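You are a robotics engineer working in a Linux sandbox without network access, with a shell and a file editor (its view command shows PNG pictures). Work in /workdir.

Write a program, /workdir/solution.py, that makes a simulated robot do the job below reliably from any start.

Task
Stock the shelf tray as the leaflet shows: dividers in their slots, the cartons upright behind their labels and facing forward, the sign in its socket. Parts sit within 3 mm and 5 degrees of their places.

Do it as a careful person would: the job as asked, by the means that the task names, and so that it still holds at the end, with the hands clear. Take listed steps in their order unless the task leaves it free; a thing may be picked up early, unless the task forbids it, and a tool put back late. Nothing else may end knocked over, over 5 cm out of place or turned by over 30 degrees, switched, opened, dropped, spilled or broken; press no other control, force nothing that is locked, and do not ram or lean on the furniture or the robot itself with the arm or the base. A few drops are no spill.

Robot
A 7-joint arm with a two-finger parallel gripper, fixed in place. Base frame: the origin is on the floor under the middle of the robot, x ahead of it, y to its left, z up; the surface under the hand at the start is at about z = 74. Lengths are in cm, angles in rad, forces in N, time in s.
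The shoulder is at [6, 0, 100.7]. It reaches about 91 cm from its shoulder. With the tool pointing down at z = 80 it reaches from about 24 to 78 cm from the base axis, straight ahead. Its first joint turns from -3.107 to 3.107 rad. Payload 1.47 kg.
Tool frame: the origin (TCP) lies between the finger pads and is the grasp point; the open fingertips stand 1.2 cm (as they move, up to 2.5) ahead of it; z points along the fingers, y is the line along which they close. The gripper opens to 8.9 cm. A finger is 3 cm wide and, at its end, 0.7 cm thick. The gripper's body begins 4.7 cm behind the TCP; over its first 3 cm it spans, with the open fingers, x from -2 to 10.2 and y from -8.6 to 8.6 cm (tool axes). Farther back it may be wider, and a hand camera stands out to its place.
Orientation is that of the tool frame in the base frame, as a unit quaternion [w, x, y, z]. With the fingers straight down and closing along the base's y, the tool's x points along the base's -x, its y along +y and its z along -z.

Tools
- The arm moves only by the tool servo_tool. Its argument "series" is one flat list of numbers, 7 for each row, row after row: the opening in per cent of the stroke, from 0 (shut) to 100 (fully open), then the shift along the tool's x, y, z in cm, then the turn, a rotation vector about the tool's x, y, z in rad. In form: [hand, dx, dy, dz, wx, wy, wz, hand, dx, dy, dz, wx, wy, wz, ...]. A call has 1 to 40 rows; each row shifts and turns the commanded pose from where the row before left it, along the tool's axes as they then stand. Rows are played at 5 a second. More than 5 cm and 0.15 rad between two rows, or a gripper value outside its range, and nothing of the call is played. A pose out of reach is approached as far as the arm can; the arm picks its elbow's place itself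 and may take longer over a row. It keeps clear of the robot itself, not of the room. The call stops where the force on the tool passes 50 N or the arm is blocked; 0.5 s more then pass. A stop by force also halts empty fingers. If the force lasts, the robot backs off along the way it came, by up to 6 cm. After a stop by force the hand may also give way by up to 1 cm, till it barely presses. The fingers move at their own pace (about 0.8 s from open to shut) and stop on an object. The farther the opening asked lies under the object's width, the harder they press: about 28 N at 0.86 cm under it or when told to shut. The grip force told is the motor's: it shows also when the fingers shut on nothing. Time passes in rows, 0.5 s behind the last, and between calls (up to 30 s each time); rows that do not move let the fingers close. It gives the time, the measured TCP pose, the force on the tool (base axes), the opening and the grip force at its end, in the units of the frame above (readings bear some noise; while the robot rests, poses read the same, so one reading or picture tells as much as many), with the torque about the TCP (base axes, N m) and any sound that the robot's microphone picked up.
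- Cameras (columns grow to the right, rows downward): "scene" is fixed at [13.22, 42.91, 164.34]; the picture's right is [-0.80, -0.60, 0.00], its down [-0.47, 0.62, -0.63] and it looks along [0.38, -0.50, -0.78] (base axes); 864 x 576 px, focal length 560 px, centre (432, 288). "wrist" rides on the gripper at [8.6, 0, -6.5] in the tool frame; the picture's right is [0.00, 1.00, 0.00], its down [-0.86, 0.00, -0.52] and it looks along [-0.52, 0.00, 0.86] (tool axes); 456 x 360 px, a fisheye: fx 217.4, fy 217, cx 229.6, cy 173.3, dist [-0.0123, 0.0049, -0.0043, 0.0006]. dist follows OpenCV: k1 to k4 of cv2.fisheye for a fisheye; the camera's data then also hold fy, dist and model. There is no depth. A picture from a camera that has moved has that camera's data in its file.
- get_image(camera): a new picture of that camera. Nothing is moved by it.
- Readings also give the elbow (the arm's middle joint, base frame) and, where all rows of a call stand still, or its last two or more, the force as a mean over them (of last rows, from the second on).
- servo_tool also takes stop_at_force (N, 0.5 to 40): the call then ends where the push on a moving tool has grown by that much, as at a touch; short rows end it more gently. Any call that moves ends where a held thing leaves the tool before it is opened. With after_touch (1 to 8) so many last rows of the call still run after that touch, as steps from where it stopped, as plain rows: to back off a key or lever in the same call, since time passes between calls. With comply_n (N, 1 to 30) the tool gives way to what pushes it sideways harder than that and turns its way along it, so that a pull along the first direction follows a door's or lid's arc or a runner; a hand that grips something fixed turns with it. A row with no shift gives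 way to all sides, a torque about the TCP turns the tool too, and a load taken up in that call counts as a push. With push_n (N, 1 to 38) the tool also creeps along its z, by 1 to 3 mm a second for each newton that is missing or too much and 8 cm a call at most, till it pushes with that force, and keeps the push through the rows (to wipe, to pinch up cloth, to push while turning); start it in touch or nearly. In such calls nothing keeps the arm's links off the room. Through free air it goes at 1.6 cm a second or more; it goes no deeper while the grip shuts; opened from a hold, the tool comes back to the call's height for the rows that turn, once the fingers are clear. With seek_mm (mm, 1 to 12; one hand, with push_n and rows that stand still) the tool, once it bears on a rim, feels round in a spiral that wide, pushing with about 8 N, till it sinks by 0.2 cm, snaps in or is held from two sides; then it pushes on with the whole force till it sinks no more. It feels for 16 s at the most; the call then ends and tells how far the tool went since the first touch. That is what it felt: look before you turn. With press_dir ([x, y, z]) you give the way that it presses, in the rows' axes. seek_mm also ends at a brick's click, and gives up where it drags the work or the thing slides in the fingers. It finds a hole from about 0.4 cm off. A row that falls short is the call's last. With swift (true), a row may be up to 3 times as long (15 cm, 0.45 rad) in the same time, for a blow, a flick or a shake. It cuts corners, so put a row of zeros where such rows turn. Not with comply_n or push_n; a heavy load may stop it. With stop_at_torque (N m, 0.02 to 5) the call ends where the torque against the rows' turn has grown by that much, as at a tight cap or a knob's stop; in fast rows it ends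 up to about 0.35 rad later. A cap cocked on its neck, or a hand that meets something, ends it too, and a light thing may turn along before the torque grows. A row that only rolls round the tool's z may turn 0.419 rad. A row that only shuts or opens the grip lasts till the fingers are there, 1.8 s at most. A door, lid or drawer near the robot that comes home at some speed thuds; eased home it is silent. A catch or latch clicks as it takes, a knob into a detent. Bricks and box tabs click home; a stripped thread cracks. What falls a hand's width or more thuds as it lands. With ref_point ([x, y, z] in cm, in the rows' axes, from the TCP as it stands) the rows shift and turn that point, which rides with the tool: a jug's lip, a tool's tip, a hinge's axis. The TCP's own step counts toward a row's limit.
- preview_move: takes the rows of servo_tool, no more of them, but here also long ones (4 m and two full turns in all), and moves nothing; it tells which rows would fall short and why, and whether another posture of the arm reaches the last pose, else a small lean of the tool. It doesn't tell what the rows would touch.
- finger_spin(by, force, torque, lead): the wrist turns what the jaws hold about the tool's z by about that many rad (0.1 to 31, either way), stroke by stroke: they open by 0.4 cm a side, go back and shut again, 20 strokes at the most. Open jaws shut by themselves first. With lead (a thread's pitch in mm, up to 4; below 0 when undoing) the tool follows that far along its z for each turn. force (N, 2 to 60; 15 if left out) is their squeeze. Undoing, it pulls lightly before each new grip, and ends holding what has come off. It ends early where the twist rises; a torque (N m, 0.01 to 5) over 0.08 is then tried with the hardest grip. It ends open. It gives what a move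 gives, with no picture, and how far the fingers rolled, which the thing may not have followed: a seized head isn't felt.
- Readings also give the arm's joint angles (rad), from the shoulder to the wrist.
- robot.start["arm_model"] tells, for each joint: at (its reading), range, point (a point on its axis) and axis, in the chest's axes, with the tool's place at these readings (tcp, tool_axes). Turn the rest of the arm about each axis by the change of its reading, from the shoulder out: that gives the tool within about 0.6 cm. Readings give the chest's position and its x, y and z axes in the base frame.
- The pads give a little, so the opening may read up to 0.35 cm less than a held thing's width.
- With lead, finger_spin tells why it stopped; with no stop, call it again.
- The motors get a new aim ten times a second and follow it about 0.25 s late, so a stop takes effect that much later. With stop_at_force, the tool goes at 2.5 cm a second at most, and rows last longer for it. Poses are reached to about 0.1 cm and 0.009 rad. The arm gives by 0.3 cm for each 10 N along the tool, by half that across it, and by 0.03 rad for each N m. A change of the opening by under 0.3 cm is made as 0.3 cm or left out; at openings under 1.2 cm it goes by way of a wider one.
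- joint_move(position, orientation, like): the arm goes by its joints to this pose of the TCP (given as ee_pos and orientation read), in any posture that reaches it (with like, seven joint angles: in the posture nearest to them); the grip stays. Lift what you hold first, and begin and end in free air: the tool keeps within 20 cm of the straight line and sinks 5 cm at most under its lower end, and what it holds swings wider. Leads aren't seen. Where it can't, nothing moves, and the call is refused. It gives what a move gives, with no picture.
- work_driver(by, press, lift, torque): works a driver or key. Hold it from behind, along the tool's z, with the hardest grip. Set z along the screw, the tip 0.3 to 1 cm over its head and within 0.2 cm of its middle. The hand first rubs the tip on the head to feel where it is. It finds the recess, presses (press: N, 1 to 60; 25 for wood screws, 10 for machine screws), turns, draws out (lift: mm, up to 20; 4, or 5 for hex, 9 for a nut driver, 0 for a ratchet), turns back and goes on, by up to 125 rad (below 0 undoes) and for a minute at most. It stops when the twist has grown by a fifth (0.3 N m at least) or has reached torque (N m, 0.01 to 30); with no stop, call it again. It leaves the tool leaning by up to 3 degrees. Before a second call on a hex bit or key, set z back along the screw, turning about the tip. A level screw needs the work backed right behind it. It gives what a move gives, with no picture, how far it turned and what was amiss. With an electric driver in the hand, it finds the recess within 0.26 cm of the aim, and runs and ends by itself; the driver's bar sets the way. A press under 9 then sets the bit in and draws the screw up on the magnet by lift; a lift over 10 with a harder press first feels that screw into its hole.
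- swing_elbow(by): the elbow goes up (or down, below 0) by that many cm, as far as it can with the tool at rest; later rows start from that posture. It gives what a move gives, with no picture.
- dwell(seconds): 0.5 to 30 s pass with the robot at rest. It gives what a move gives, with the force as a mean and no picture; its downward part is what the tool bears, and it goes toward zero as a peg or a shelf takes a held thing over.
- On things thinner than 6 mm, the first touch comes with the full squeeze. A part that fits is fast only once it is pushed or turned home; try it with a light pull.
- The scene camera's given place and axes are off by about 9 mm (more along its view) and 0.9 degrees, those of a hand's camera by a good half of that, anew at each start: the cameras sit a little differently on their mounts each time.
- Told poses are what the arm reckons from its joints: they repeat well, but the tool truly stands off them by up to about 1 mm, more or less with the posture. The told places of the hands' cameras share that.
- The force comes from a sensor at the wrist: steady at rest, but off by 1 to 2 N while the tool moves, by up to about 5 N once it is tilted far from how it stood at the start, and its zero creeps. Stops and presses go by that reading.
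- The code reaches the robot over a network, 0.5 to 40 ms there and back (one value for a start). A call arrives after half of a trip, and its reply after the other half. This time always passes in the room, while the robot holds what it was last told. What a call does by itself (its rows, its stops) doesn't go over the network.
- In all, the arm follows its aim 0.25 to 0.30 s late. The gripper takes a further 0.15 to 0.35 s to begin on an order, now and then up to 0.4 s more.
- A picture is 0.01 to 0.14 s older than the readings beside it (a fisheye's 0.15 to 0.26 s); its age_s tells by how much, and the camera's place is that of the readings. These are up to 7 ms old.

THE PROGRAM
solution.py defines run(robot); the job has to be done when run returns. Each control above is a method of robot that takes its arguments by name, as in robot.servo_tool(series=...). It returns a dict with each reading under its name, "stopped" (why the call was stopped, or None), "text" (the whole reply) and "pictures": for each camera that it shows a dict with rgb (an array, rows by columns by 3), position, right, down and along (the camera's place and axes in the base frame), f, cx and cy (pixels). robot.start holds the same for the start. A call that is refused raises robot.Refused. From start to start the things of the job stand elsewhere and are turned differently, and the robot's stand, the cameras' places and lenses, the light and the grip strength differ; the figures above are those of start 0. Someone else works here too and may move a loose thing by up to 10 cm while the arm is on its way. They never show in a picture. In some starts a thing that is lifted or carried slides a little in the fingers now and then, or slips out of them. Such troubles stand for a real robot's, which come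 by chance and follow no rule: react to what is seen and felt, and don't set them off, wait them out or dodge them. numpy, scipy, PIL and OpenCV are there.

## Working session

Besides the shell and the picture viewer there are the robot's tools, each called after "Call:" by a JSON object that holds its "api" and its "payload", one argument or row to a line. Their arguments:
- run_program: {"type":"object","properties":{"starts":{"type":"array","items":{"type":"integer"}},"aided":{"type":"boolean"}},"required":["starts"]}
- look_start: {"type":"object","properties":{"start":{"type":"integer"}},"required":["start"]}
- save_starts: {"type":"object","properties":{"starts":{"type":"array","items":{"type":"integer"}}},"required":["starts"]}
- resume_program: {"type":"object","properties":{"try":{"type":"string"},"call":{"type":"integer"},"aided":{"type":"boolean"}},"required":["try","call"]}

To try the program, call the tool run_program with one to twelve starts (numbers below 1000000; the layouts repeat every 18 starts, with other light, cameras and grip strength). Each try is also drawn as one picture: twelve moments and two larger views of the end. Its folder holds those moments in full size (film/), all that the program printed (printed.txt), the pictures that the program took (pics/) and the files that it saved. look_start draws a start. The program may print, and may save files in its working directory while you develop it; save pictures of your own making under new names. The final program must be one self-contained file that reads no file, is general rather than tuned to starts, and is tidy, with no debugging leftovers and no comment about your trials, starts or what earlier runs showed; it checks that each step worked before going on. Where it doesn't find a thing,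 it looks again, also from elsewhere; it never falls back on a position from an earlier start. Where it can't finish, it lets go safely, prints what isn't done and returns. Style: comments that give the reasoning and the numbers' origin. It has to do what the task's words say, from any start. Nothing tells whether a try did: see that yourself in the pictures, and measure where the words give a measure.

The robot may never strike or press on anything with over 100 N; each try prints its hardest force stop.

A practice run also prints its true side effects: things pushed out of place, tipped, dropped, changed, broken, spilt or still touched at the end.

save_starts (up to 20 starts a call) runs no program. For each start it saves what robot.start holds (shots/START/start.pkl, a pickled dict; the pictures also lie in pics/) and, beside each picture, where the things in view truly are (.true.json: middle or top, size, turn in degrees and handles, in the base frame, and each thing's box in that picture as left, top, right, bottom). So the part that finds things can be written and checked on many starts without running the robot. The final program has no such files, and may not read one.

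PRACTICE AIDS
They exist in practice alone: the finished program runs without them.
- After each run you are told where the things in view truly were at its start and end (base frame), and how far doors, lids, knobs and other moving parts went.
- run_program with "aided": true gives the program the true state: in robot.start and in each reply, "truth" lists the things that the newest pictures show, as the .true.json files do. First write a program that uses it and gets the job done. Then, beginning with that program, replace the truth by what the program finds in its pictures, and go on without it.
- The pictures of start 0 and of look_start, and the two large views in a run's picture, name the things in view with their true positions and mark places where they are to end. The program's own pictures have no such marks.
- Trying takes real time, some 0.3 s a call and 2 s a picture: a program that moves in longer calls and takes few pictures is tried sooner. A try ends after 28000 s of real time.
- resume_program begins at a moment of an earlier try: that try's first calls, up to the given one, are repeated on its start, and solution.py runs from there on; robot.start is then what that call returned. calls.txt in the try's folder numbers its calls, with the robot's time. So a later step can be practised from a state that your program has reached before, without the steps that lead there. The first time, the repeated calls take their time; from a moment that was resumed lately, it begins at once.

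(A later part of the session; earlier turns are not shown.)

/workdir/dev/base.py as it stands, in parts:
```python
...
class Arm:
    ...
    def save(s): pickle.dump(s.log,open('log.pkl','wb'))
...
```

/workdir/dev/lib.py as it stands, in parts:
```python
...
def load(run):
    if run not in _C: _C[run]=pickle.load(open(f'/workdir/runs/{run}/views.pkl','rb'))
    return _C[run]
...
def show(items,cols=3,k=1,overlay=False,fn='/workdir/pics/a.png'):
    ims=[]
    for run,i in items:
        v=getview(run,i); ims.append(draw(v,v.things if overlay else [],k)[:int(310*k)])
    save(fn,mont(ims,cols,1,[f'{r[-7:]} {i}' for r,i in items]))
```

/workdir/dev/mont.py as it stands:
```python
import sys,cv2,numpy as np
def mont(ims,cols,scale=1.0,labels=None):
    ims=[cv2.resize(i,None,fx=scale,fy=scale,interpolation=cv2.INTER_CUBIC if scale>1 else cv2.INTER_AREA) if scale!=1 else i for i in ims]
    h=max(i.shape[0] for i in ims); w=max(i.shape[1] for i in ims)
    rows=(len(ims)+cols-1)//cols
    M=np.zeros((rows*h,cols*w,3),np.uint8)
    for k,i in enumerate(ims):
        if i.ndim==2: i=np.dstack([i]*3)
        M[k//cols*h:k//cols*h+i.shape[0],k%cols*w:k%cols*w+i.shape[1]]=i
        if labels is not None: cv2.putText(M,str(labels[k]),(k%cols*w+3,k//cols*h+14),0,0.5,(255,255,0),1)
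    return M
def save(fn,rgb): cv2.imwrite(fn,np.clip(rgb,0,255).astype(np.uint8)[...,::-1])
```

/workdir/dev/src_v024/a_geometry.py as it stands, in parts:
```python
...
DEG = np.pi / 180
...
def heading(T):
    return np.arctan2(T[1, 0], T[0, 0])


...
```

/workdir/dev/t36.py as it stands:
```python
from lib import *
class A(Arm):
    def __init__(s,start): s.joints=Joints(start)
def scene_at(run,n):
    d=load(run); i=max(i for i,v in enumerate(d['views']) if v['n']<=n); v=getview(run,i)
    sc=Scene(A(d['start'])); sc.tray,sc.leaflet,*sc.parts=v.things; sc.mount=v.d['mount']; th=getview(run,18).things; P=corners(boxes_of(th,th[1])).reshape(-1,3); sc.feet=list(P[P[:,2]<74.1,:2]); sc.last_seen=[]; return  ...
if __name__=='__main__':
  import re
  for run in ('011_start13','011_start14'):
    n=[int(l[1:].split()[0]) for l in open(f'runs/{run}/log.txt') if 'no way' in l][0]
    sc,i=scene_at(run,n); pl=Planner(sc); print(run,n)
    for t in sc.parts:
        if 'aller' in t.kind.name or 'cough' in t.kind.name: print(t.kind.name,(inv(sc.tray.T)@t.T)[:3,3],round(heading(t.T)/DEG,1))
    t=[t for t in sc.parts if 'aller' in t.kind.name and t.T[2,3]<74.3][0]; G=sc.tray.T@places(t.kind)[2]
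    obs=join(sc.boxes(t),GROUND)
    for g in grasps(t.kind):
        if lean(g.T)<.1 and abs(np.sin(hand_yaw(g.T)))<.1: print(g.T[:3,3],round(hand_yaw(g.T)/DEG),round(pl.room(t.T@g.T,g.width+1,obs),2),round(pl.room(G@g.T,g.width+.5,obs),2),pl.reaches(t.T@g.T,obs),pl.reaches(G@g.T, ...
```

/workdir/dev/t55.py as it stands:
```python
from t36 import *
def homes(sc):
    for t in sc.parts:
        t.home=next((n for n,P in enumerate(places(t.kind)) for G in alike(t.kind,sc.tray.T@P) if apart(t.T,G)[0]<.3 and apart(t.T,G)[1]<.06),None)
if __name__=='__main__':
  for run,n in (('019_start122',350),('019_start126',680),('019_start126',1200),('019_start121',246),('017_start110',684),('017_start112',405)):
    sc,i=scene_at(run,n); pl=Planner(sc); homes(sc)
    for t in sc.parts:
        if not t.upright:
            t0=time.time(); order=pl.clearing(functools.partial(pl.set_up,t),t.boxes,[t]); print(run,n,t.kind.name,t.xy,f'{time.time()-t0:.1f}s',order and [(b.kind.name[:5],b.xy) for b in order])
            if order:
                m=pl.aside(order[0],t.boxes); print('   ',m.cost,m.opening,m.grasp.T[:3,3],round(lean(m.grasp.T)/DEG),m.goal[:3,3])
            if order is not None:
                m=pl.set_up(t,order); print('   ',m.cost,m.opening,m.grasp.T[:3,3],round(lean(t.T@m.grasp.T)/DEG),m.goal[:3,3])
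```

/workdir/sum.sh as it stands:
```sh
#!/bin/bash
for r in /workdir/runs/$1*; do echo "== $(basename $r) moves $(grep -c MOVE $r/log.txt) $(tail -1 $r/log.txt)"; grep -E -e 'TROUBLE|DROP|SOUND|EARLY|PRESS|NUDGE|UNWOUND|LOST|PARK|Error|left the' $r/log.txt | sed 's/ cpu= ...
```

Call:
{"api": "run_program", "payload": {
  "starts": [130,133,137,140,141,142,143,144],
  "aided": true
}}

```text
start 130: the program ran to its end; ended at 4795 s after 1979 calls; force stops 0; side effects: none; picture: runs/024_start130/film.png
truly, at the start (base frame, cm): shelf divider middle [40.3, 20.0, 77.0], turned -94.0 degrees; shelf divider middle [36.8, 26.8, 77.0], turned -96.0 degrees; shelf divider middle [37.8, 31.5, 77.0], turned -95.0 degrees; shelf divider middle [39.4, -17.6, 77.0], turned -90.0 degrees; shelf divider middle [35.9, -23.8, 77.0], turned -97.0 degrees; multivitamin carton middle [66.0, -22.1, 79.5], turned -112.0 degrees; multivitamin carton middle [52.9, 20.6, 79.5], turned -96.0 degrees; multivitamin carton middle [68.7, 37.8, 79.5], turned -99.0 degrees; ascorbic acid carton middle [51.6, 45.4, 79.7], turned -92.0 degrees; ascorbic acid carton middle [61.9, -34.7, 79.7], turned 9.0 degrees; ascorbic acid carton middle [51.7, -23.6, 79.7], turned -108.0 degrees; cough syrup carton middle [52.4, 35.8, 79.3], turned -6.0 degrees; cough syrup carton middle [70.6, -30.8, 79.3], turned -107.0 degrees; cough syrup carton middle [48.2, -41.5, 79.3], turned -165.0 degrees; allergy syrup carton middle [51.3, 28.4, 79.3], turned -100.0 degrees; allergy syrup carton middle [53.5, -30.8, 79.3], turned -103.0 degrees
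truly, at the end (base frame, cm): shelf divider middle [50.9, 6.4, 77.6], turned 90.0 degrees; shelf divider middle [50.9, -12.9, 77.6], turned -90.0 degrees; shelf divider middle [51.1, -6.4, 77.6], turned -90.0 degrees; shelf divider middle [51.1, 12.8, 77.6], turned -90.0 degrees; shelf divider middle [51.0, 0.0, 77.6], turned -90.0 degrees; multivitamin carton middle [56.0, 9.6, 80.1], turned -90.0 degrees; multivitamin carton middle [46.0, 9.6, 80.1], turned -90.0 degrees; multivitamin carton middle [51.0, 9.6, 80.1], turned -90.0 degrees; ascorbic acid carton middle [56.0, 3.2, 80.3], turned -90.0 degrees; ascorbic acid carton middle [51.0, 3.2, 80.3], turned -90.0 degrees; ascorbic acid carton middle [46.0, 3.2, 80.3], turned -90.0 degrees; cough syrup carton middle [46.1, -3.2, 79.9], turned -90.0 degrees; cough syrup carton middle [51.0, -3.2, 79.9], turned -90.0 degrees; cough syrup carton middle [55.9, -3.2, 79.9], turned -90.0 degrees; allergy syrup carton middle [56.0, -9.6, 79.9], turned -90.0 degrees; allergy syrup carton middle [51.0, -9.7, 79.9], turned -90.0 degrees
dropped on purpose
the arm stopped: stopped in row 6: the held thing left the tool; the commanded pose is now the measured one
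dropped on purpose
dropped on purpose
the arm stopped: stopped in row 7: the held thing left the tool; the commanded pose is now the measured one
the arm stopped: stopped in row 5: the held thing left the tool; the commanded pose is now the measured one
the arm stopped: stopped in row 6: the held thing left the tool; the commanded pose is now the measured one
dropped on purpose
one sign was not found
one sign was not found
one sign was not found
one sign was not found
one sign was not found
one sign was not found
one sign was not found
Not done: 1 x sign not in place.

start 133: the program ran to its end; ended at 3956 s after 1786 calls; force stops 0; side effects: none; picture: runs/024_start133/film.png
truly, at the start (base frame, cm): shelf divider middle [40.3, 28.1, 77.0], turned -87.0 degrees; shelf divider middle [36.5, 34.2, 77.0], turned -76.0 degrees; shelf divider middle [36.3, 41.9, 77.0], turned -104.0 degrees; shelf divider middle [37.1, -8.9, 77.0], turned -100.0 degrees; shelf divider middle [38.4, -17.4, 77.0], turned -90.0 degrees; multivitamin carton middle [59.3, -13.5, 79.5], turned -111.0 degrees; multivitamin carton middle [50.8, 33.2, 79.5], turned -83.0 degrees; multivitamin carton middle [60.1, 54.9, 79.5], turned -73.0 degrees; ascorbic acid carton middle [49.1, 54.9, 79.7], turned -40.0 degrees; ascorbic acid carton middle [59.5, -21.9, 79.7], turned 18.0 degrees; ascorbic acid carton middle [51.7, -13.0, 79.7], turned -108.0 degrees; cough syrup carton middle [52.5, 39.9, 79.3], turned 1.0 degrees; cough syrup carton middle [63.5, -29.2, 79.3], turned -77.0 degrees; cough syrup carton middle [48.9, -34.4, 79.3], turned -156.0 degrees; allergy syrup carton middle [55.4, 46.6, 79.3], turned -94.0 degrees; allergy syrup carton middle [50.8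, -20.7, 79.3], turned -88.0 degrees
truly, at the end (base frame, cm): shelf divider middle [51.0, -2.8, 77.6], turned -90.0 degrees; shelf divider middle [51.0, 16.4, 77.6], turned -90.0 degrees; shelf divider middle [51.1, 10.0, 77.6], turned -90.0 degrees; shelf divider middle [51.0, 22.8, 77.6], turned -90.0 degrees; shelf divider middle [50.9, 3.6, 77.6], turned 90.0 degrees; multivitamin carton middle [56.0, 19.6, 80.1], turned -90.0 degrees; multivitamin carton middle [46.0, 19.7, 80.1], turned -90.0 degrees; multivitamin carton middle [51.1, 19.7, 80.1], turned -90.0 degrees; ascorbic acid carton middle [51.0, 13.2, 80.3], turned -90.0 degrees; ascorbic acid carton middle [45.9, 13.2, 80.3], turned -90.0 degrees; ascorbic acid carton middle [56.0, 13.2, 80.3], turned -90.0 degrees; cough syrup carton middle [50.9, 6.8, 79.9], turned -90.0 degrees; cough syrup carton middle [56.0, 6.9, 79.9], turned -90.0 degrees; cough syrup carton middle [46.1, 6.8, 79.9], turned -90.0 degrees; allergy syrup carton middle [55.8, 0.4, 79.9], turned -90.0 degrees; allergy syrup carton middle [51.1, 0.5, 79.9], turned -90.0 degrees
dropped on purpose
the arm stopped: stopped in row 20: the held thing left the tool; the commanded pose is now the measured one
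dropped on purpose
dropped on purpose
dropped on purpose
dropped on purpose
the arm stopped: stopped in row 8: the held thing left the tool; the commanded pose is now the measured one
the arm stopped: stopped in row 40: the held thing left the tool; the commanded pose is now the measured one
the arm stopped: stopped in row 7: the held thing left the tool; the commanded pose is now the measured one
the arm stopped: stopped in row 7: the held thing left the tool; the commanded pose is now the measured one
one sign was not found
one sign was not found

start 137: the program ran to its end; ended at 3879 s after 1584 calls; force stops 0; side effects: none; picture: runs/024_start137/film.png
truly, at the start (base frame, cm): shelf divider middle [41.9, 20.3, 77.0], turned -76.0 degrees; shelf divider middle [43.1, 26.8, 77.0], turned -89.0 degrees; shelf divider middle [42.9, 32.6, 77.0], turned -78.0 degrees; shelf divider middle [41.5, -21.6, 77.0], turned -101.0 degrees; shelf divider middle [43.2, -30.2, 77.0], turned -92.0 degrees; multivitamin carton middle [67.8, -24.4, 79.5], turned 47.0 degrees; multivitamin carton middle [58.6, 19.3, 79.5], turned -91.0 degrees; multivitamin carton middle [69.9, 40.6, 79.5], turned -80.0 degrees; ascorbic acid carton middle [55.3, 41.3, 79.7], turned -82.0 degrees; ascorbic acid carton middle [65.3, -36.5, 79.7], turned 19.0 degrees; ascorbic acid carton middle [57.6, -22.8, 79.7], turned -117.0 degrees; cough syrup carton middle [56.4, 31.6, 79.3], turned -18.0 degrees; cough syrup carton middle [72.6, -36.5, 79.3], turned -99.0 degrees; cough syrup carton middle [52.1, -43.2, 79.3], turned -176.0 degrees; allergy syrup carton middle [66.1, 31.7, 79.3], turned -120.0 degrees; allergy syrup carton middle [56.2, -30.9, 79.3],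 turned -96.0 degrees
truly, at the end (base frame, cm): shelf divider middle [56.1, -6.4, 77.6], turned -90.0 degrees; shelf divider middle [55.9, 6.4, 77.6], turned -90.0 degrees; shelf divider middle [56.1, -12.8, 77.6], turned 90.0 degrees; shelf divider middle [56.0, 0.0, 77.6], turned -90.0 degrees; shelf divider middle [56.1, 12.8, 77.6], turned 90.0 degrees; multivitamin carton middle [50.9, 9.7, 80.1], turned -90.0 degrees; multivitamin carton middle [60.9, 9.7, 80.1], turned -90.0 degrees; multivitamin carton middle [56.0, 9.6, 80.1], turned -90.0 degrees; ascorbic acid carton middle [51.0, 3.3, 80.3], turned -90.0 degrees; ascorbic acid carton middle [55.9, 3.3, 80.3], turned -90.0 degrees; ascorbic acid carton middle [61.0, 3.2, 80.3], turned -90.0 degrees; cough syrup carton middle [60.9, -3.2, 79.9], turned -90.0 degrees; cough syrup carton middle [56.1, -3.2, 79.9], turned -90.0 degrees; cough syrup carton middle [51.1, -3.2, 79.9], turned -90.0 degrees; allergy syrup carton middle [55.9, -9.6, 79.9], turned -90.0 degrees; allergy syrup carton middle [61.0, -9.7, 79.9], turned -90.0 degrees
dropped on purpose
dropped on purpose
the arm stopped: stopped in row 23: the held thing left the tool; the commanded pose is now the measured one
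dropped on purpose
one sign was not found
no way was found to place the sign
one sign was not found
one sign was not found
no way was found to place the sign
no way was found to place the sign
one sign was not found
Not done: 1 x sign not in place.

start 140: the program ran to its end; ended at 3602 s after 1765 calls; force stops 0; side effects: none; picture: runs/024_start140/film.png
truly, at the start (base frame, cm): shelf divider middle [40.4, 7.7, 77.0], turned -89.0 degrees; shelf divider middle [36.9, 12.6, 77.0], turned -94.0 degrees; shelf divider middle [38.7, 25.6, 77.0], turned -110.0 degrees; shelf divider middle [36.4, -28.8, 77.0], turned -82.0 degrees; shelf divider middle [36.5, -33.9, 77.0], turned -97.0 degrees; multivitamin carton middle [60.1, -29.4, 79.5], turned 106.0 degrees; multivitamin carton middle [53.1, 9.9, 79.5], turned -81.0 degrees; multivitamin carton middle [73.6, 27.1, 79.5], turned -76.0 degrees; ascorbic acid carton middle [38.1, 33.6, 79.7], turned -43.0 degrees; ascorbic acid carton middle [69.8, -39.8, 79.7], turned 27.0 degrees; ascorbic acid carton middle [52.5, -31.5, 79.7], turned -86.0 degrees; cough syrup carton middle [52.8, 21.3, 79.3], turned 23.0 degrees; cough syrup carton middle [68.7, -49.8, 79.3], turned -101.0 degrees; cough syrup carton middle [54.2, -50.2, 79.3], turned 160.0 degrees; allergy syrup carton middle [67.0, 14.5, 79.3], turned -96.0 degrees; allergy syrup carton middle [46.0, -42.1, 79.3], turned -121.0 degrees
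truly, at the end (base frame, cm): shelf divider middle [50.9, 2.8, 77.6], turned 90.0 degrees; shelf divider middle [51.1, -3.6, 77.6], turned -90.0 degrees; shelf divider middle [51.1, -10.0, 77.6], turned 90.0 degrees; shelf divider middle [51.1, -22.8, 77.6], turned -90.0 degrees; shelf divider middle [51.1, -16.4, 77.6], turned -90.0 degrees; multivitamin carton middle [45.9, -0.4, 80.1], turned -90.0 degrees; multivitamin carton middle [56.0, -0.4, 80.1], turned -90.0 degrees; multivitamin carton middle [51.0, -0.4, 80.1], turned -90.0 degrees; ascorbic acid carton middle [55.9, -6.8, 80.3], turned -90.0 degrees; ascorbic acid carton middle [51.1, -6.9, 80.3], turned -90.0 degrees; ascorbic acid carton middle [45.9, -6.8, 80.3], turned -90.0 degrees; cough syrup carton middle [56.0, -13.1, 79.9], turned -90.0 degrees; cough syrup carton middle [51.0, -13.3, 79.9], turned -90.0 degrees; cough syrup carton middle [46.1, -13.2, 79.9], turned -90.0 degrees; allergy syrup carton middle [51.0, -19.6, 79.9], turned -90.0 degrees; allergy syrup carton middle [56.0, -19.7, 79.9], turned -90.0 degrees
dropped on purpose
dropped on purpose
the arm stopped: stopped in row 19: the held thing left the tool; the commanded pose is now the measured one
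dropped on purpose
the arm stopped: stopped in row 6: the held thing left the tool; the commanded pose is now the measured one
dropped on purpose
the multivitamin carton does not stand where it was put
the arm stopped: stopped in row 7: the held thing left the tool; the commanded pose is now the measured one
the arm stopped: stopped in row 31: the held thing left the tool; the commanded pose is now the measured one
the arm stopped: stopped in row 5: the arm was blocked (arm near the robot's body); the commanded pose is now the measured one
dropped on purpose

start 141: the program ran to its end; ended at 2445 s after 1252 calls; force stops 0; side effects: none; picture: runs/024_start141/film.png
truly, at the start (base frame, cm): shelf divider middle [36.5, 14.0, 77.0], turned -77.0 degrees; shelf divider middle [40.8, 21.8, 77.0], turned -93.0 degrees; shelf divider middle [38.1, 30.2, 77.0], turned -97.0 degrees; shelf divider middle [35.9, -26.3, 77.0], turned -91.0 degrees; shelf divider middle [35.5, -33.1, 77.0], turned -85.0 degrees; multivitamin carton middle [59.9, -27.3, 79.5], turned 75.0 degrees; multivitamin carton middle [52.8, 14.4, 79.5], turned -85.0 degrees; multivitamin carton middle [67.4, 37.1, 79.5], turned -60.0 degrees; ascorbic acid carton middle [52.7, 34.3, 79.7], turned -41.0 degrees; ascorbic acid carton middle [67.9, -33.9, 79.7], turned -25.0 degrees; ascorbic acid carton middle [51.3, -26.0, 79.7], turned -90.0 degrees; cough syrup carton middle [53.2, 24.2, 79.3], turned 6.0 degrees; cough syrup carton middle [68.4, -44.8, 79.3], turned -82.0 degrees; cough syrup carton middle [60.1, -43.8, 79.3], turned -162.0 degrees; allergy syrup carton middle [66.4, 25.2, 79.3], turned -116.0 degrees; allergy syrup carton middle [49.7, -37.6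, 79.3], turned -103.0 degrees
truly, at the end (base frame, cm): shelf divider middle [51.0, -5.0, 77.6], turned -90.0 degrees; shelf divider middle [51.1, -17.9, 77.6], turned 90.0 degrees; shelf divider middle [51.0, -11.4, 77.6], turned -90.0 degrees; shelf divider middle [51.1, 1.3, 77.6], turned -90.0 degrees; shelf divider middle [51.0, 7.8, 77.6], turned -90.0 degrees; multivitamin carton middle [50.9, 4.5, 80.1], turned -90.0 degrees; multivitamin carton middle [56.0, 4.6, 80.1], turned -91.0 degrees; multivitamin carton middle [46.0, 4.5, 80.1], turned -90.0 degrees; ascorbic acid carton middle [46.0, -1.9, 80.3], turned -90.0 degrees; ascorbic acid carton middle [50.9, -1.8, 80.3], turned -90.0 degrees; ascorbic acid carton middle [56.0, -1.8, 80.3], turned -90.0 degrees; cough syrup carton middle [56.0, -8.3, 79.9], turned -90.0 degrees; cough syrup carton middle [50.9, -8.3, 79.9], turned -90.0 degrees; cough syrup carton middle [46.1, -8.3, 79.9], turned -90.0 degrees; allergy syrup carton middle [51.0, -14.6, 79.9], turned -90.0 degrees; allergy syrup carton middle [56.0, -14.7, 79.9], turned -90.0 degrees
the arm stopped: stopped in row 7: the held thing left the tool; the commanded pose is now the measured one
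dropped on purpose
dropped on purpose
the arm stopped: stopped in row 15: the held thing left the tool; the commanded pose is now the measured one
dropped on purpose
dropped on purpose
the arm stopped: stopped in row 5: the held thing left the tool; the commanded pose is now the measured one
the arm stopped: stopped in row 8: the held thing left the tool; the commanded pose is now the measured one
dropped on purpose

start 142: the program ran to its end; ended at 1928 s after 970 calls; force stops 0; side effects: st vitc was dropped, not set down; st drops was dropped, not set down; st drops was dropped, not set down; st sign was dropped, not set down; picture: runs/024_start142/film.png
truly, at the start (base frame, cm): shelf divider middle [36.3, 17.0, 77.0], turned -92.0 degrees; shelf divider middle [37.8, 21.4, 77.0], turned -87.0 degrees; shelf divider middle [35.1, 26.3, 77.0], turned -80.0 degrees; shelf divider middle [36.6, -23.3, 77.0], turned -95.0 degrees; shelf divider middle [38.1, -29.3, 77.0], turned -80.0 degrees; multivitamin carton middle [63.3, -28.8, 79.5], turned 104.0 degrees; multivitamin carton middle [50.7, 17.6, 79.5], turned -92.0 degrees; multivitamin carton middle [63.1, 40.2, 79.5], turned 71.0 degrees; ascorbic acid carton middle [45.1, 36.0, 79.7], turned 83.0 degrees; ascorbic acid carton middle [64.0, -35.6, 79.7], turned -3.0 degrees; ascorbic acid carton middle [54.3, -29.1, 79.7], turned -129.0 degrees; cough syrup carton middle [53.2, 27.2, 79.3], turned -4.0 degrees; cough syrup carton middle [61.5, -44.9, 79.3], turned -129.0 degrees; cough syrup carton middle [50.6, -49.4, 79.3], turned 172.0 degrees; allergy syrup carton middle [60.6, 27.1, 79.3], turned -101.0 degrees; allergy syrup carton middle [45.8, -40.6, 79.3], turned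 -109.0 degrees
truly, at the end (base frame, cm): shelf divider middle [51.0, -17.8, 77.6], turned -90.0 degrees; shelf divider middle [51.0, -11.4, 77.6], turned 90.0 degrees; shelf divider middle [50.9, -5.0, 77.6], turned -90.0 degrees; shelf divider middle [51.0, 7.8, 77.6], turned -90.0 degrees; shelf divider middle [51.0, 1.3, 77.6], turned -90.0 degrees; multivitamin carton middle [50.9, 4.6, 80.1], turned -90.0 degrees; multivitamin carton middle [56.0, 4.6, 80.1], turned -90.0 degrees; multivitamin carton middle [45.9, 4.6, 80.1], turned -90.0 degrees; ascorbic acid carton middle [51.0, -1.7, 80.3], turned -90.0 degrees; ascorbic acid carton middle [56.0, -1.8, 80.3], turned -90.0 degrees; ascorbic acid carton middle [45.8, -1.6, 80.3], turned -92.0 degrees; cough syrup carton middle [55.9, -8.2, 79.9], turned -90.0 degrees; cough syrup carton middle [51.0, -8.2, 79.9], turned -90.0 degrees; cough syrup carton middle [46.1, -8.2, 79.9], turned -90.0 degrees; allergy syrup carton middle [51.0, -14.6, 79.9], turned -90.0 degrees; allergy syrup carton middle [46.0, -14.7, 79.9], turned -90.0 degrees
dropped on purpose
dropped on purpose
dropped on purpose
dropped on purpose
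dropped on purpose
dropped on purpose

start 143: the program ran to its end; ended at 4884 s after 2014 calls; force stops 0; side effects: none; picture: runs/024_start143/film.png
truly, at the start (base frame, cm): shelf divider middle [44.3, 12.7, 77.0], turned -91.0 degrees; shelf divider middle [40.8, 20.6, 77.0], turned -102.0 degrees; shelf divider middle [42.4, 26.3, 77.0], turned -86.0 degrees; shelf divider middle [45.1, -25.4, 77.0], turned -104.0 degrees; shelf divider middle [53.3, -31.4, 77.0], turned -90.0 degrees; multivitamin carton middle [68.1, -28.7, 79.5], turned 102.0 degrees; multivitamin carton middle [57.1, 16.7, 79.5], turned -90.0 degrees; multivitamin carton middle [64.4, 33.6, 79.5], turned 165.0 degrees; ascorbic acid carton middle [48.3, 32.2, 79.7], turned -156.0 degrees; ascorbic acid carton middle [65.5, -40.7, 79.7], turned 11.0 degrees; ascorbic acid carton middle [58.6, -26.0, 79.7], turned -100.0 degrees; cough syrup carton middle [57.3, 25.7, 79.3], turned -4.0 degrees; cough syrup carton middle [67.0, -47.9, 79.3], turned -105.0 degrees; cough syrup carton middle [56.7, -49.7, 79.3], turned -178.0 degrees; allergy syrup carton middle [73.1, 19.4, 79.3], turned -106.0 degrees; allergy syrup carton middle [55.4, -40.5, 79.3], turned -118.0 degrees
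truly, at the end (base frame, cm): shelf divider middle [56.1, -11.4, 77.6], turned 90.0 degrees; shelf divider middle [56.1, 1.4, 77.6], turned -90.0 degrees; shelf divider middle [56.1, 7.8, 77.6], turned -90.0 degrees; shelf divider middle [56.1, -5.0, 77.6], turned 90.0 degrees; shelf divider middle [55.9, -17.8, 77.6], turned -90.0 degrees; multivitamin carton middle [56.0, 4.6, 80.1], turned -90.0 degrees; multivitamin carton middle [61.1, 4.6, 80.1], turned -90.0 degrees; multivitamin carton middle [51.0, 4.6, 80.1], turned -90.0 degrees; ascorbic acid carton middle [50.9, -1.8, 80.3], turned -90.0 degrees; ascorbic acid carton middle [56.0, -1.9, 80.3], turned -90.0 degrees; ascorbic acid carton middle [61.0, -1.8, 80.3], turned -90.0 degrees; cough syrup carton middle [61.0, -8.2, 79.9], turned -90.0 degrees; cough syrup carton middle [56.1, -8.2, 79.9], turned -90.0 degrees; cough syrup carton middle [51.1, -8.1, 79.9], turned -90.0 degrees; allergy syrup carton middle [51.0, -14.7, 79.9], turned -90.0 degrees; allergy syrup carton middle [61.0, -14.6, 79.9], turned -90.0 degrees
dropped on purpose
dropped on purpose
dropped on purpose
dropped on purpose
dropped on purpose
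dropped on purpose
one sign was not found
one sign was not found
one sign was not found
one sign was not found
one sign was not found
one sign was not found
no way was found to place the sign
Not done: 1 x sign not in place.

start 144: the program ran to its end; ended at 5991 s after 2185 calls; force stops 0; side effects: st divider on the floor; picture: runs/024_start144/film.png
truly, at the start (base frame, cm): shelf divider middle [40.4, 10.6, 77.0], turned -101.0 degrees; shelf divider middle [45.4, 17.0, 77.0], turned -94.0 degrees; shelf divider middle [42.7, 24.5, 77.0], turned -83.0 degrees; shelf divider middle [39.9, -32.7, 77.0], turned -89.0 degrees; shelf divider middle [43.5, -36.1, 77.0], turned -91.0 degrees; multivitamin carton middle [68.1, -32.7, 79.5], turned 103.0 degrees; multivitamin carton middle [57.5, 11.7, 79.5], turned -87.0 degrees; multivitamin carton middle [66.6, 28.5, 79.5], turned -169.0 degrees; ascorbic acid carton middle [56.6, 35.4, 79.7], turned -47.0 degrees; ascorbic acid carton middle [68.0, -42.2, 79.7], turned -25.0 degrees; ascorbic acid carton middle [57.6, -30.6, 79.7], turned -106.0 degrees; cough syrup carton middle [56.3, 22.6, 79.3], turned 5.0 degrees; cough syrup carton middle [64.6, -49.6, 79.3], turned -95.0 degrees; cough syrup carton middle [52.1, -49.1, 79.3], turned 164.0 degrees; allergy syrup carton middle [73.4, 22.4, 79.3], turned -89.0 degrees; allergy syrup carton middle [50.9, -41.0, 79.3], turned -170.0 degrees
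truly, at the end (base frame, cm): shelf divider middle [56.0, 2.7, 77.6], turned -90.0 degrees; shelf divider middle [56.0, -10.0, 77.6], turned 90.0 degrees; shelf divider middle [55.9, -3.6, 77.6], turned 90.0 degrees; shelf divider middle [56.0, -16.5, 77.6], turned 90.0 degrees; multivitamin carton middle [56.0, -0.4, 80.1], turned -90.0 degrees; multivitamin carton middle [61.1, -0.4, 80.1], turned -90.0 degrees; multivitamin carton middle [51.0, -0.4, 80.1], turned -90.0 degrees; ascorbic acid carton middle [61.0, -6.9, 80.3], turned -90.0 degrees; ascorbic acid carton middle [56.0, -6.8, 80.3], turned -90.0 degrees; ascorbic acid carton middle [51.1, -6.9, 80.3], turned -90.0 degrees; cough syrup carton middle [61.0, -13.3, 79.9], turned -90.0 degrees; cough syrup carton middle [56.0, -13.3, 79.9], turned -90.0 degrees; cough syrup carton middle [51.1, -13.3, 79.9], turned -90.0 degrees; allergy syrup carton middle [56.0, -19.6, 79.9], turned -90.0 degrees; allergy syrup carton middle [51.0, -19.7, 79.9], turned -90.0 degrees; allergy syrup carton middle [61.0, -19.7, 79.9], turned -90.0 degrees
dropped on purpose
dropped on purpose
no way was found to place the divider
one divider was not found
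one divider was not found
one divider was not found
no way was found to place the divider
one divider was not found
dropped on purpose
dropped on purpose
dropped on purpose
dropped on purpose
Not done: 1 x divider not in place.
```

```bash
cd /workdir; for s in 130 137 143 133; do echo == $s; grep -E "TROUBLE|MOVE|DROP|LOST|admit" runs/024_start$s/log.txt | sed 's/ cpu=[0-9]*//' | awk '/MOVE sign/{f=1} f' | grep -v "admit False *$" | cut -c1-170 | awk 'NR<=7 || !/admit False/' | head -24; done
```

```text
== 130
[881 t=1696] MOVE sign (30.11,-33.90,74.00 y-7.0 l0.0) -> (10.85,0.00,0.60 y-0.0 l0.0) cost 0.20 open 2.6 grasp (-0.00,0.00,15.66 y90.0 l0.0)
[890 t=1718] DROP at row 22 of 29 (59.83,-2.14,104.26 y89.4 l0.3)
[891 t=1720] TROUBLE dropped on purpose ['0.82']
[891 t=1720] LOST sign (59.82,-2.09,88.63 y-0.6 l0.1)
[937 t=1787]   admit False sig 0.26(61.68,0.02,74.60 y-1.5 l0.0) sig 0.14(64.71,-7.08,74.00 y-3.4 l0.0)
[953 t=1824]   admit False sig 0.25(60.87,-0.04,74.60 y5.7 l0.0) sig 0.17(64.09,-7.00,74.00 y-3.3 l0.0)
[953 t=1824]   admit False sig 0.73(65.16,-7.90,76.02 y93.2 l82.0) sig 0.73(65.17,-7.90,76.01 y93.8 l82.0) sig 0.73(65.17,-7.90,76.01 y93.8 l82.0) sig 0.72(65.17,-7.91,76
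[1027 t=2081] TROUBLE one sign was not found ['0.41']
[1163 t=2478] TROUBLE one sign was not found ['0.41']
[1299 t=2855] TROUBLE one sign was not found ['0.41']
[1434 t=3260] TROUBLE one sign was not found ['0.00']
[1570 t=3630] TROUBLE one sign was not found ['0.00']
[1706 t=4010] TROUBLE one sign was not found ['0.48']
[1842 t=4397] TROUBLE one sign was not found ['0.32']
== 137
[726 t=1471] MOVE sign (42.77,-41.87,74.00 y0.6 l0.0) -> (10.85,0.00,0.60 y-0.0 l0.0) cost 0.20 open 2.6 grasp (-0.00,0.00,15.66 y90.0 l0.0)
[736 t=1492] DROP at row 16 of 29 (55.80,-19.18,104.35 y90.2 l0.2)
[737 t=1493] TROUBLE dropped on purpose ['0.69']
[737 t=1493] LOST sign (55.80,-19.26,88.66 y0.2 l0.2)
[783 t=1558]   admit False sig 0.23(66.41,0.02,74.60 y5.0 l0.0) sig 0.21(37.30,-33.81,74.00 y85.3 l0.0) sig 0.21(38.49,-30.92,74.00 y3.0 l0.0) sig 0.20(33.96,-33.29,74.00
[799 t=1597]   admit False sig 0.23(66.41,0.02,74.60 y5.0 l0.0) sig 0.22(39.33,-30.42,74.00 y0.9 l0.0) sig 0.21(37.29,-33.78,74.00 y85.8 l0.0) sig 0.16(35.04,-33.49,74.00
[799 t=1597]   admit False sig 0.68(55.76,1.77,81.37 y85.7 l75.0) sig 0.62(81.26,-1.40,81.38 y61.5 l63.8) sig 0.60(56.67,2.22,75.80 y-89.3 l85.8) sig 0.54(82.70,-1.90,75.
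[873 t=1855] TROUBLE one sign was not found ['0.11']
[1010 t=2245]   admit True sig 0.56(84.36,9.76,81.07 y-9.9 l87.0)* sig 0.52(82.84,9.26,78.43 y-175.2 l82.4) sig 0.51(98.15,8.57,82.34 y-120.2 l86.1) sig 0.47(85.61,9.56,7
[1010 t=2245] TROUBLE no way was found to place the sign ['0.19']
[1055 t=2326] LOST sign (84.36,9.76,81.07 y-9.9 l87.0)
[1129 t=2612] TROUBLE one sign was not found ['0.31']
[1249 t=2973] TROUBLE one sign was not found ['0.00']
[1294 t=3054]   admit True sig 0.87(96.41,13.54,92.76 y5.9 l53.7) sig 0.72(91.55,7.40,82.53 y5.9 l69.8) sig 0.67(90.27,7.44,85.22 y-2.4 l58.9) sig 0.65(114.86,15.92,79.07
[1294 t=3054] TROUBLE no way was found to place the sign ['0.63']
[1342 t=3152] TROUBLE no way was found to place the sign ['0.43']
[1390 t=3248] LOST sign (97.94,31.95,83.24 y-1.9 l67.6)
[1464 t=3505] TROUBLE one sign was not found ['0.27']
== 143
[940 t=1951] MOVE sign (39.49,-44.92,74.00 y-11.2 l0.0) -> (10.85,0.00,0.60 y0.0 l0.0) cost 0.20 open 2.6 grasp (0.00,-0.00,15.66 y-90.0 l0.0)
[949 t=1974] DROP at row 23 of 30 (65.29,-7.07,104.19 y-90.3 l0.3)
[950 t=1976] TROUBLE dropped on purpose ['0.88']
[950 t=1976] LOST sign (65.31,-7.12,88.51 y-0.3 l0.2)
[996 t=2040]   admit False sig 0.18(66.81,-4.94,74.60 y-0.2 l0.0)
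[1013 t=2078]   admit False sig 0.24(65.81,-4.90,74.60 y2.9 l0.0)
[1013 t=2078]   admit False sig 1.00(57.44,-2.90,75.26 y-128.2 l86.0) sig 1.00(58.18,-3.00,77.98 y107.4 l82.8) sig 0.54(95.04,-2.23,89.59 y57.5 l67.5) sig 0.50(95.53,-1.5
[1087 t=2369] TROUBLE one sign was not found ['0.18']
[1223 t=2750] TROUBLE one sign was not found ['0.22']
[1359 t=3112] TROUBLE one sign was not found ['0.08']
[1495 t=3481] TROUBLE one sign was not found ['0.03']
[1630 t=3844] TROUBLE one sign was not found ['0.25']
[1765 t=4211] TROUBLE one sign was not found ['0.12']
[1894 t=4549]   admit True sig 0.84(83.07,-21.72,80.48 y-4.9 l87.2) sig 0.78(57.86,-3.31,81.01 y85.0 l74.8) sig 0.74(81.90,-21.72,81.50 y0.7 l85.0)* sig 0.68(57.81,-2.82,
[1894 t=4549] TROUBLE no way was found to place the sign ['0.84']
[1939 t=4622] LOST sign (81.90,-21.72,81.50 y0.7 l85.0)
== 133
[870 t=1792] MOVE sign (40.43,-28.62,74.00 y3.2 l0.0) -> PARK(58.19,-32.51,74.00 y90.0 l0.0) cost 0.03 open 2.6 grasp (0.00,-0.00,15.66 y-90.0 l0.0)
[879 t=1814] DROP at row 18 of 26 (57.93,-32.48,97.06 y-2.1 l0.4)
[880 t=1816] TROUBLE dropped on purpose ['0.92']
[880 t=1816] LOST sign (57.84,-32.40,81.26 y87.9 l0.3)
[927 t=1880]   admit False sig 0.23(58.39,-24.88,74.00 y-7.5 l0.0) sig 0.20(61.21,10.12,74.60 y-1.4 l0.0) sig 0.18(57.32,-18.22,74.00 y2.6 l0.0) sig 0.15(55.52,-21.81,74.
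[941 t=1915]   admit False sig 0.23(55.95,-18.70,74.00 y-11.5 l0.0) sig 0.23(58.82,-21.89,74.00 y-22.3 l0.0) sig 0.22(57.93,-24.02,74.00 y-21.7 l0.0) sig 0.20(61.21,10.12
[941 t=1915]   admit True sig 0.76(56.81,-27.64,75.99 y-101.5 l82.6)* sig 0.74(56.82,-27.65,76.26 y79.9 l82.9) sig 0.74(56.82,-27.65,76.26 y79.9 l82.9) sig 0.74(56.82,-27
[941 t=1915] MOVE allergy syrup carton (47.08,-16.16,76.36 y-167.2 l89.7) -> PARK(43.19,-20.01,74.00 y0.0 l0.0) cost 4.07 open 6.8 grasp (1.48,0.00,7.31 y-0.0 l48.0)
[949 t=1949] TROUBLE the arm stopped: stopped in row 8: the held thing left the tool; the commanded pose is now the measured one ['0.97']
[949 t=1949] LOST allergy syrup carton (47.16,-16.36,84.66 y84.2 l89.7)
[1010 t=2051]   admit True all 0.90(46.05,-17.80,76.37 y-127.7 l89.7) all 0.90(46.05,-17.80,76.37 y-127.6 l89.7)* all 0.90(46.05,-17.80,76.37 y-50.9 l89.7) all 0.90(46.05
[1014 t=2075] MOVE sign (56.78,-27.70,75.99 y-101.7 l82.6) -> PARK(58.19,-20.01,74.00 y0.0 l0.0) cost 8.29 open 3.8 grasp (-2.15,0.00,7.05 y0.0 l60.0)
[1024 t=2110] TROUBLE the arm stopped: stopped in row 40: the held thing left the tool; the commanded pose is now the measured one ['0.70']
[1024 t=2110] LOST sign (57.87,-19.92,78.98 y2.2 l2.8)
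[1102 t=2263]   admit True sig 0.70(55.32,-21.54,76.01 y-167.8 l84.1)* sig 0.70(55.32,-21.55,76.03 y16.2 l84.2) sig 0.55(50.34,18.18,77.72 y-62.1 l82.8) sig 0.48(55.36,-2
[1102 t=2263] MOVE allergy syrup carton (46.11,-17.82,76.37 y-127.8 l89.7) -> PARK(43.19,-20.01,74.00 y30.0 l0.0) cost 4.09 open 6.8 grasp (1.48,0.00,7.31 y-0.0 l48.0)
[1112 t=2312] TROUBLE the arm stopped: stopped in row 7: the held thing left the tool; the commanded pose is now the measured one ['0.99']
[1112 t=2312] LOST allergy syrup carton (46.03,-17.89,84.85 y-107.0 l89.8)
[1171 t=2412]   admit True all 0.92(44.71,-18.62,76.31 y-30.8 l89.9) all 0.92(44.72,-18.61,76.32 y-52.0 l90.0)* all 0.91(44.73,-18.62,76.34 y-112.2 l89.8) all 0.91(44.73,
[1177 t=2442] MOVE sign (55.23,-21.53,76.01 y-167.8 l84.1) -> PARK(67.29,-27.11,76.01 y-60.0 l83.7) cost 3.64 open 3.8 grasp (-2.29,0.00,6.39 y0.0 l84.0)
[1186 t=2475] TROUBLE the arm stopped: stopped in row 7: the held thing left the tool; the commanded pose is now the measured one ['0.71']
[1186 t=2475] LOST sign (55.31,-21.66,83.06 y-166.3 l84.0)
[1326 t=2861] MOVE allergy syrup carton (44.74,-18.61,76.32 y-58.6 l90.0) -> PARK(40.69,-22.51,74.00 y0.0 l0.0) cost 4.05 open 6.8 grasp (1.48,0.00,7.31 y-0.0 l48.0)
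[1361 t=2944] MOVE allergy syrup carton (40.63,-22.50,74.00 y-0.0 l0.0) -> (0.00,-9.60,0.60 y-0.0 l0.0) cost 0.45 open 6.8 grasp (0.00,0.00,9.92 y0.0 l0.0)
```

```bash
cd /workdir; ls runs/024_start130/film | head -20; python - <<'E'
from PIL import Image
import glob
ims=[]
for s in (130,137,143,144):
    f=sorted(glob.glob(f'runs/024_start{s}/film/*'))
    print(f[-3:])
    im=Image.open(f'runs/024_start{s}/film.png'); print(im.size)
E
```

```text
00_0s.png
01_105s.png
02_201s.png
03_428s.png
04_818s.png
05_1255s.png
06_1549s.png
07_2124s.png
08_2919s.png
09_3790s.png
10_4222s.png
11_4795s.png
['runs/024_start130/film/09_3790s.png', 'runs/024_start130/film/10_4222s.png', 'runs/024_start130/film/11_4795s.png']
(1280, 1000)
['runs/024_start137/film/09_2581s.png', 'runs/024_start137/film/10_3549s.png', 'runs/024_start137/film/11_3879s.png']
(1280, 1000)
['runs/024_start143/film/09_3817s.png', 'runs/024_start143/film/10_4245s.png', 'runs/024_start143/film/11_4884s.png']
(1280, 1000)
['runs/024_start144/film/09_4840s.png', 'runs/024_start144/film/10_5381s.png', 'runs/024_start144/film/11_5991s.png']
(1280, 1000)
```

```bash
cd /workdir; python - <<'E'
from PIL import Image
import glob
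W=Image.new('RGB',(1500,1000))
for k,s in enumerate((130,137,143,144)):
    f=sorted(glob.glob(f'runs/024_start{s}/film/*'))[-1]
    im=Image.open(f); print(im.size)
    w,h=im.size
    W.paste(im.resize((750,500)),(750*(k%2),500*(k//2)))
W.save('pics/a.png')
E
cat dev/lib.py | tail -32
```

```text
(640, 400)
(640, 400)
(640, 400)
(640, 400)
exec(''.join(open(f).read() for f in sorted(glob.glob('/workdir/src/[a-y]_*.py'))))
np.set_printoptions(precision=2,suppress=True,linewidth=170)
def toolT(ee):
    T=np.eye(4); q=ee[1]; T[:3,:3]=Rotation.from_quat([*q[1:],q[0]]).as_matrix(); T[:3,3]=ee[0]; return T
def oldviews(run):
    L=[p for p in pickle.load(open(f'/workdir/runs/{run}/log.pkl','rb')) if p['cam']=='wrist']
    T={}
    for p in L:
        for t in p.get('truth') or []: T[tuple(t['centre'])]=t
    return [View(p,toolT(p['ee']),p['grip'],np.zeros(6)) for p in L],list(T.values())
def draw(v,things,k=2,hand=False):
    im=cv2.resize(v.picture['rgb'],None,fx=k,fy=k,interpolation=cv2.INTER_CUBIC)
    for t in things:
        _,uv,_=v.edges_of(t.kind,t.T,boxes_of(things,t))
        for u,w in ((uv+.5)*k-.5).round().astype(int): cv2.circle(im,(int(u),int(w)),1,(255,0,0),-1)
    if hand:
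        for a,b in box_edges(v.hand):
            uv=((v.project(np.linspace(a,b,12))+.5)*k-.5).round().astype(np.int32); cv2.polylines(im,[uv],False,(0,255,0),1)
    return im
KINDS={k.name:k for k in (TRAY,LEAFLET)+PARTS}
_C={}
def load(run):
    if run not in _C: _C[run]=pickle.load(open(f'/workdir/runs/{run}/views.pkl','rb'))
    return _C[run]
def getview(run,i):
    d=load(run)['views'][i]; v=View(d['pic'],d['tool'],d['opening'],d['mount']); v.d=d
    v.things=[Thing(KINDS[n],T.copy()) for n,T,r in d['state']]; return v
def show(items,cols=3,k=1,overlay=False,fn='/workdir/pics/a.png'):
    ims=[]
    for run,i in items:
        v=getview(run,i); ims.append(draw(v,v.things if overlay else [],k)[:int(310*k)])
    save(fn,mont(ims,cols,1,[f'{r[-7:]} {i}' for r,i in items]))
```

View /workdir/pics/a.png

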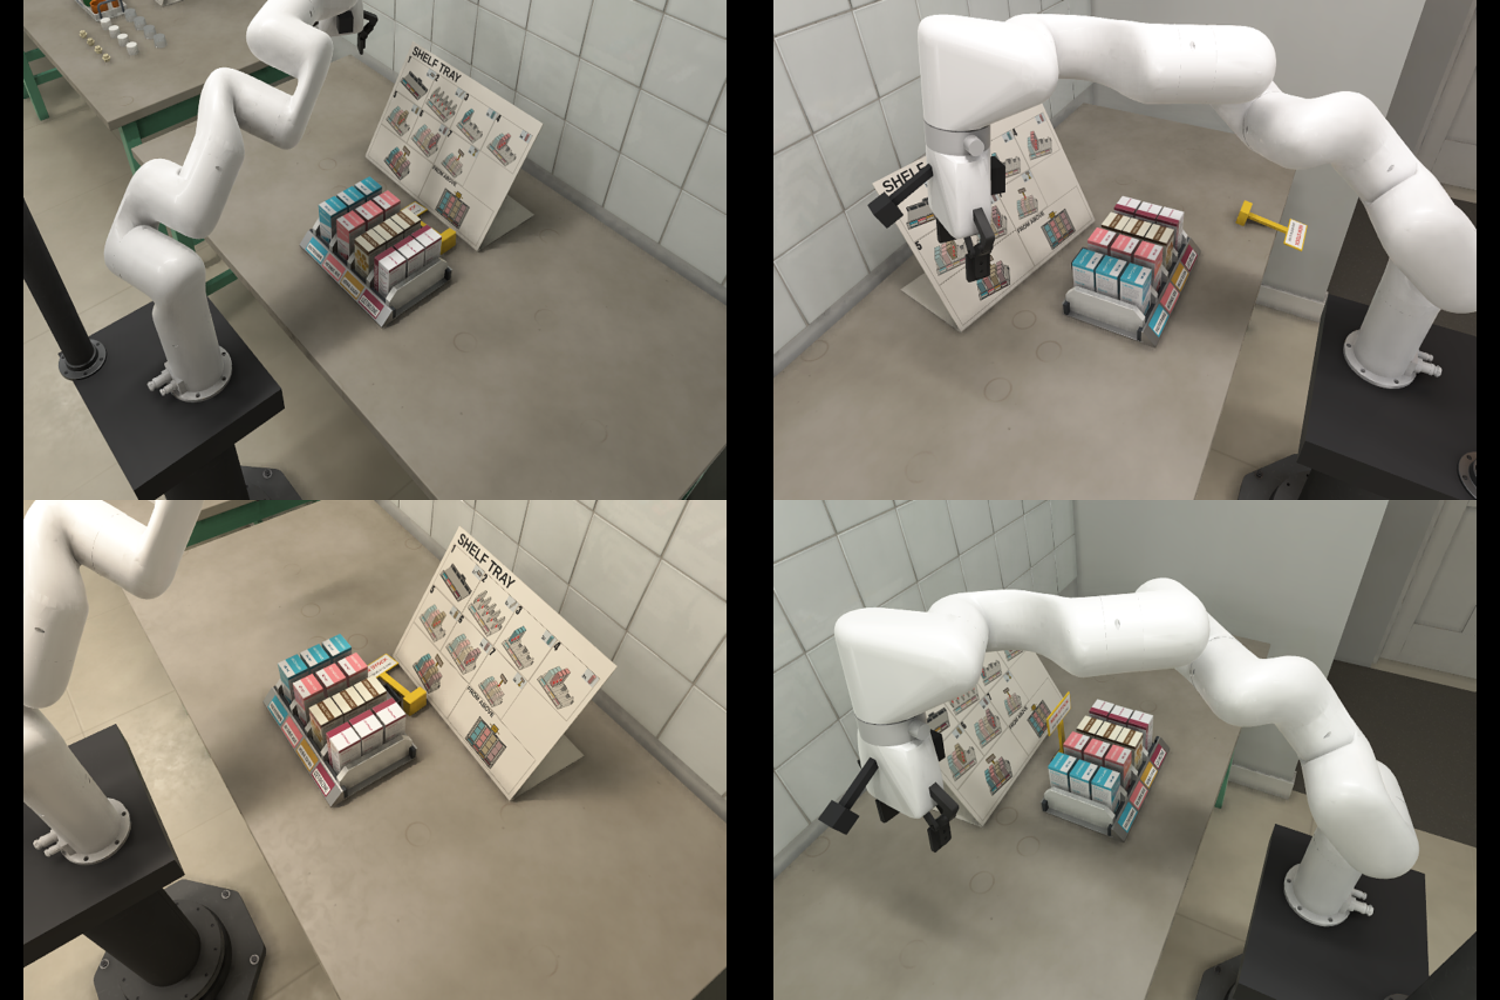

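```bash
cd /workdir/dev; cat > t62.py <<'E'
from t55 import *
items=[]
for run,n in (('024_start130',953),('024_start143',1013)):
    d=load(run); idx=[i for i,v in enumerate(d['views']) if n-32<v['n']<=n]; print(idx)
    items+=[(run,i) for i in idx[-5:]]+[(run,idx[-8])]
show(items,4,1,True)
sc,i=scene_at('024_start130',953); print(sc.leaflet.T[:3,3],heading(sc.leaflet.T)/DEG,sc.tray.T[:3,3])
sc,i=scene_at('024_start143',1013); print(sc.leaflet.T[:3,3],heading(sc.leaflet.T)/DEG,sc.tray.T[:3,3])
E
python t62.py
```

```text
[217, 218, 219, 220, 221, 222, 223, 224, 225, 226, 227]
[218, 219, 220, 221, 222, 223, 224, 225, 226, 227]
[70.31  8.32 74.  ] -1.709368226657619 [50.94 -0.04 74.  ]
[ 74.52 -15.99  74.  ] -2.0271050329736195 [55.99 -5.   74.  ]
```

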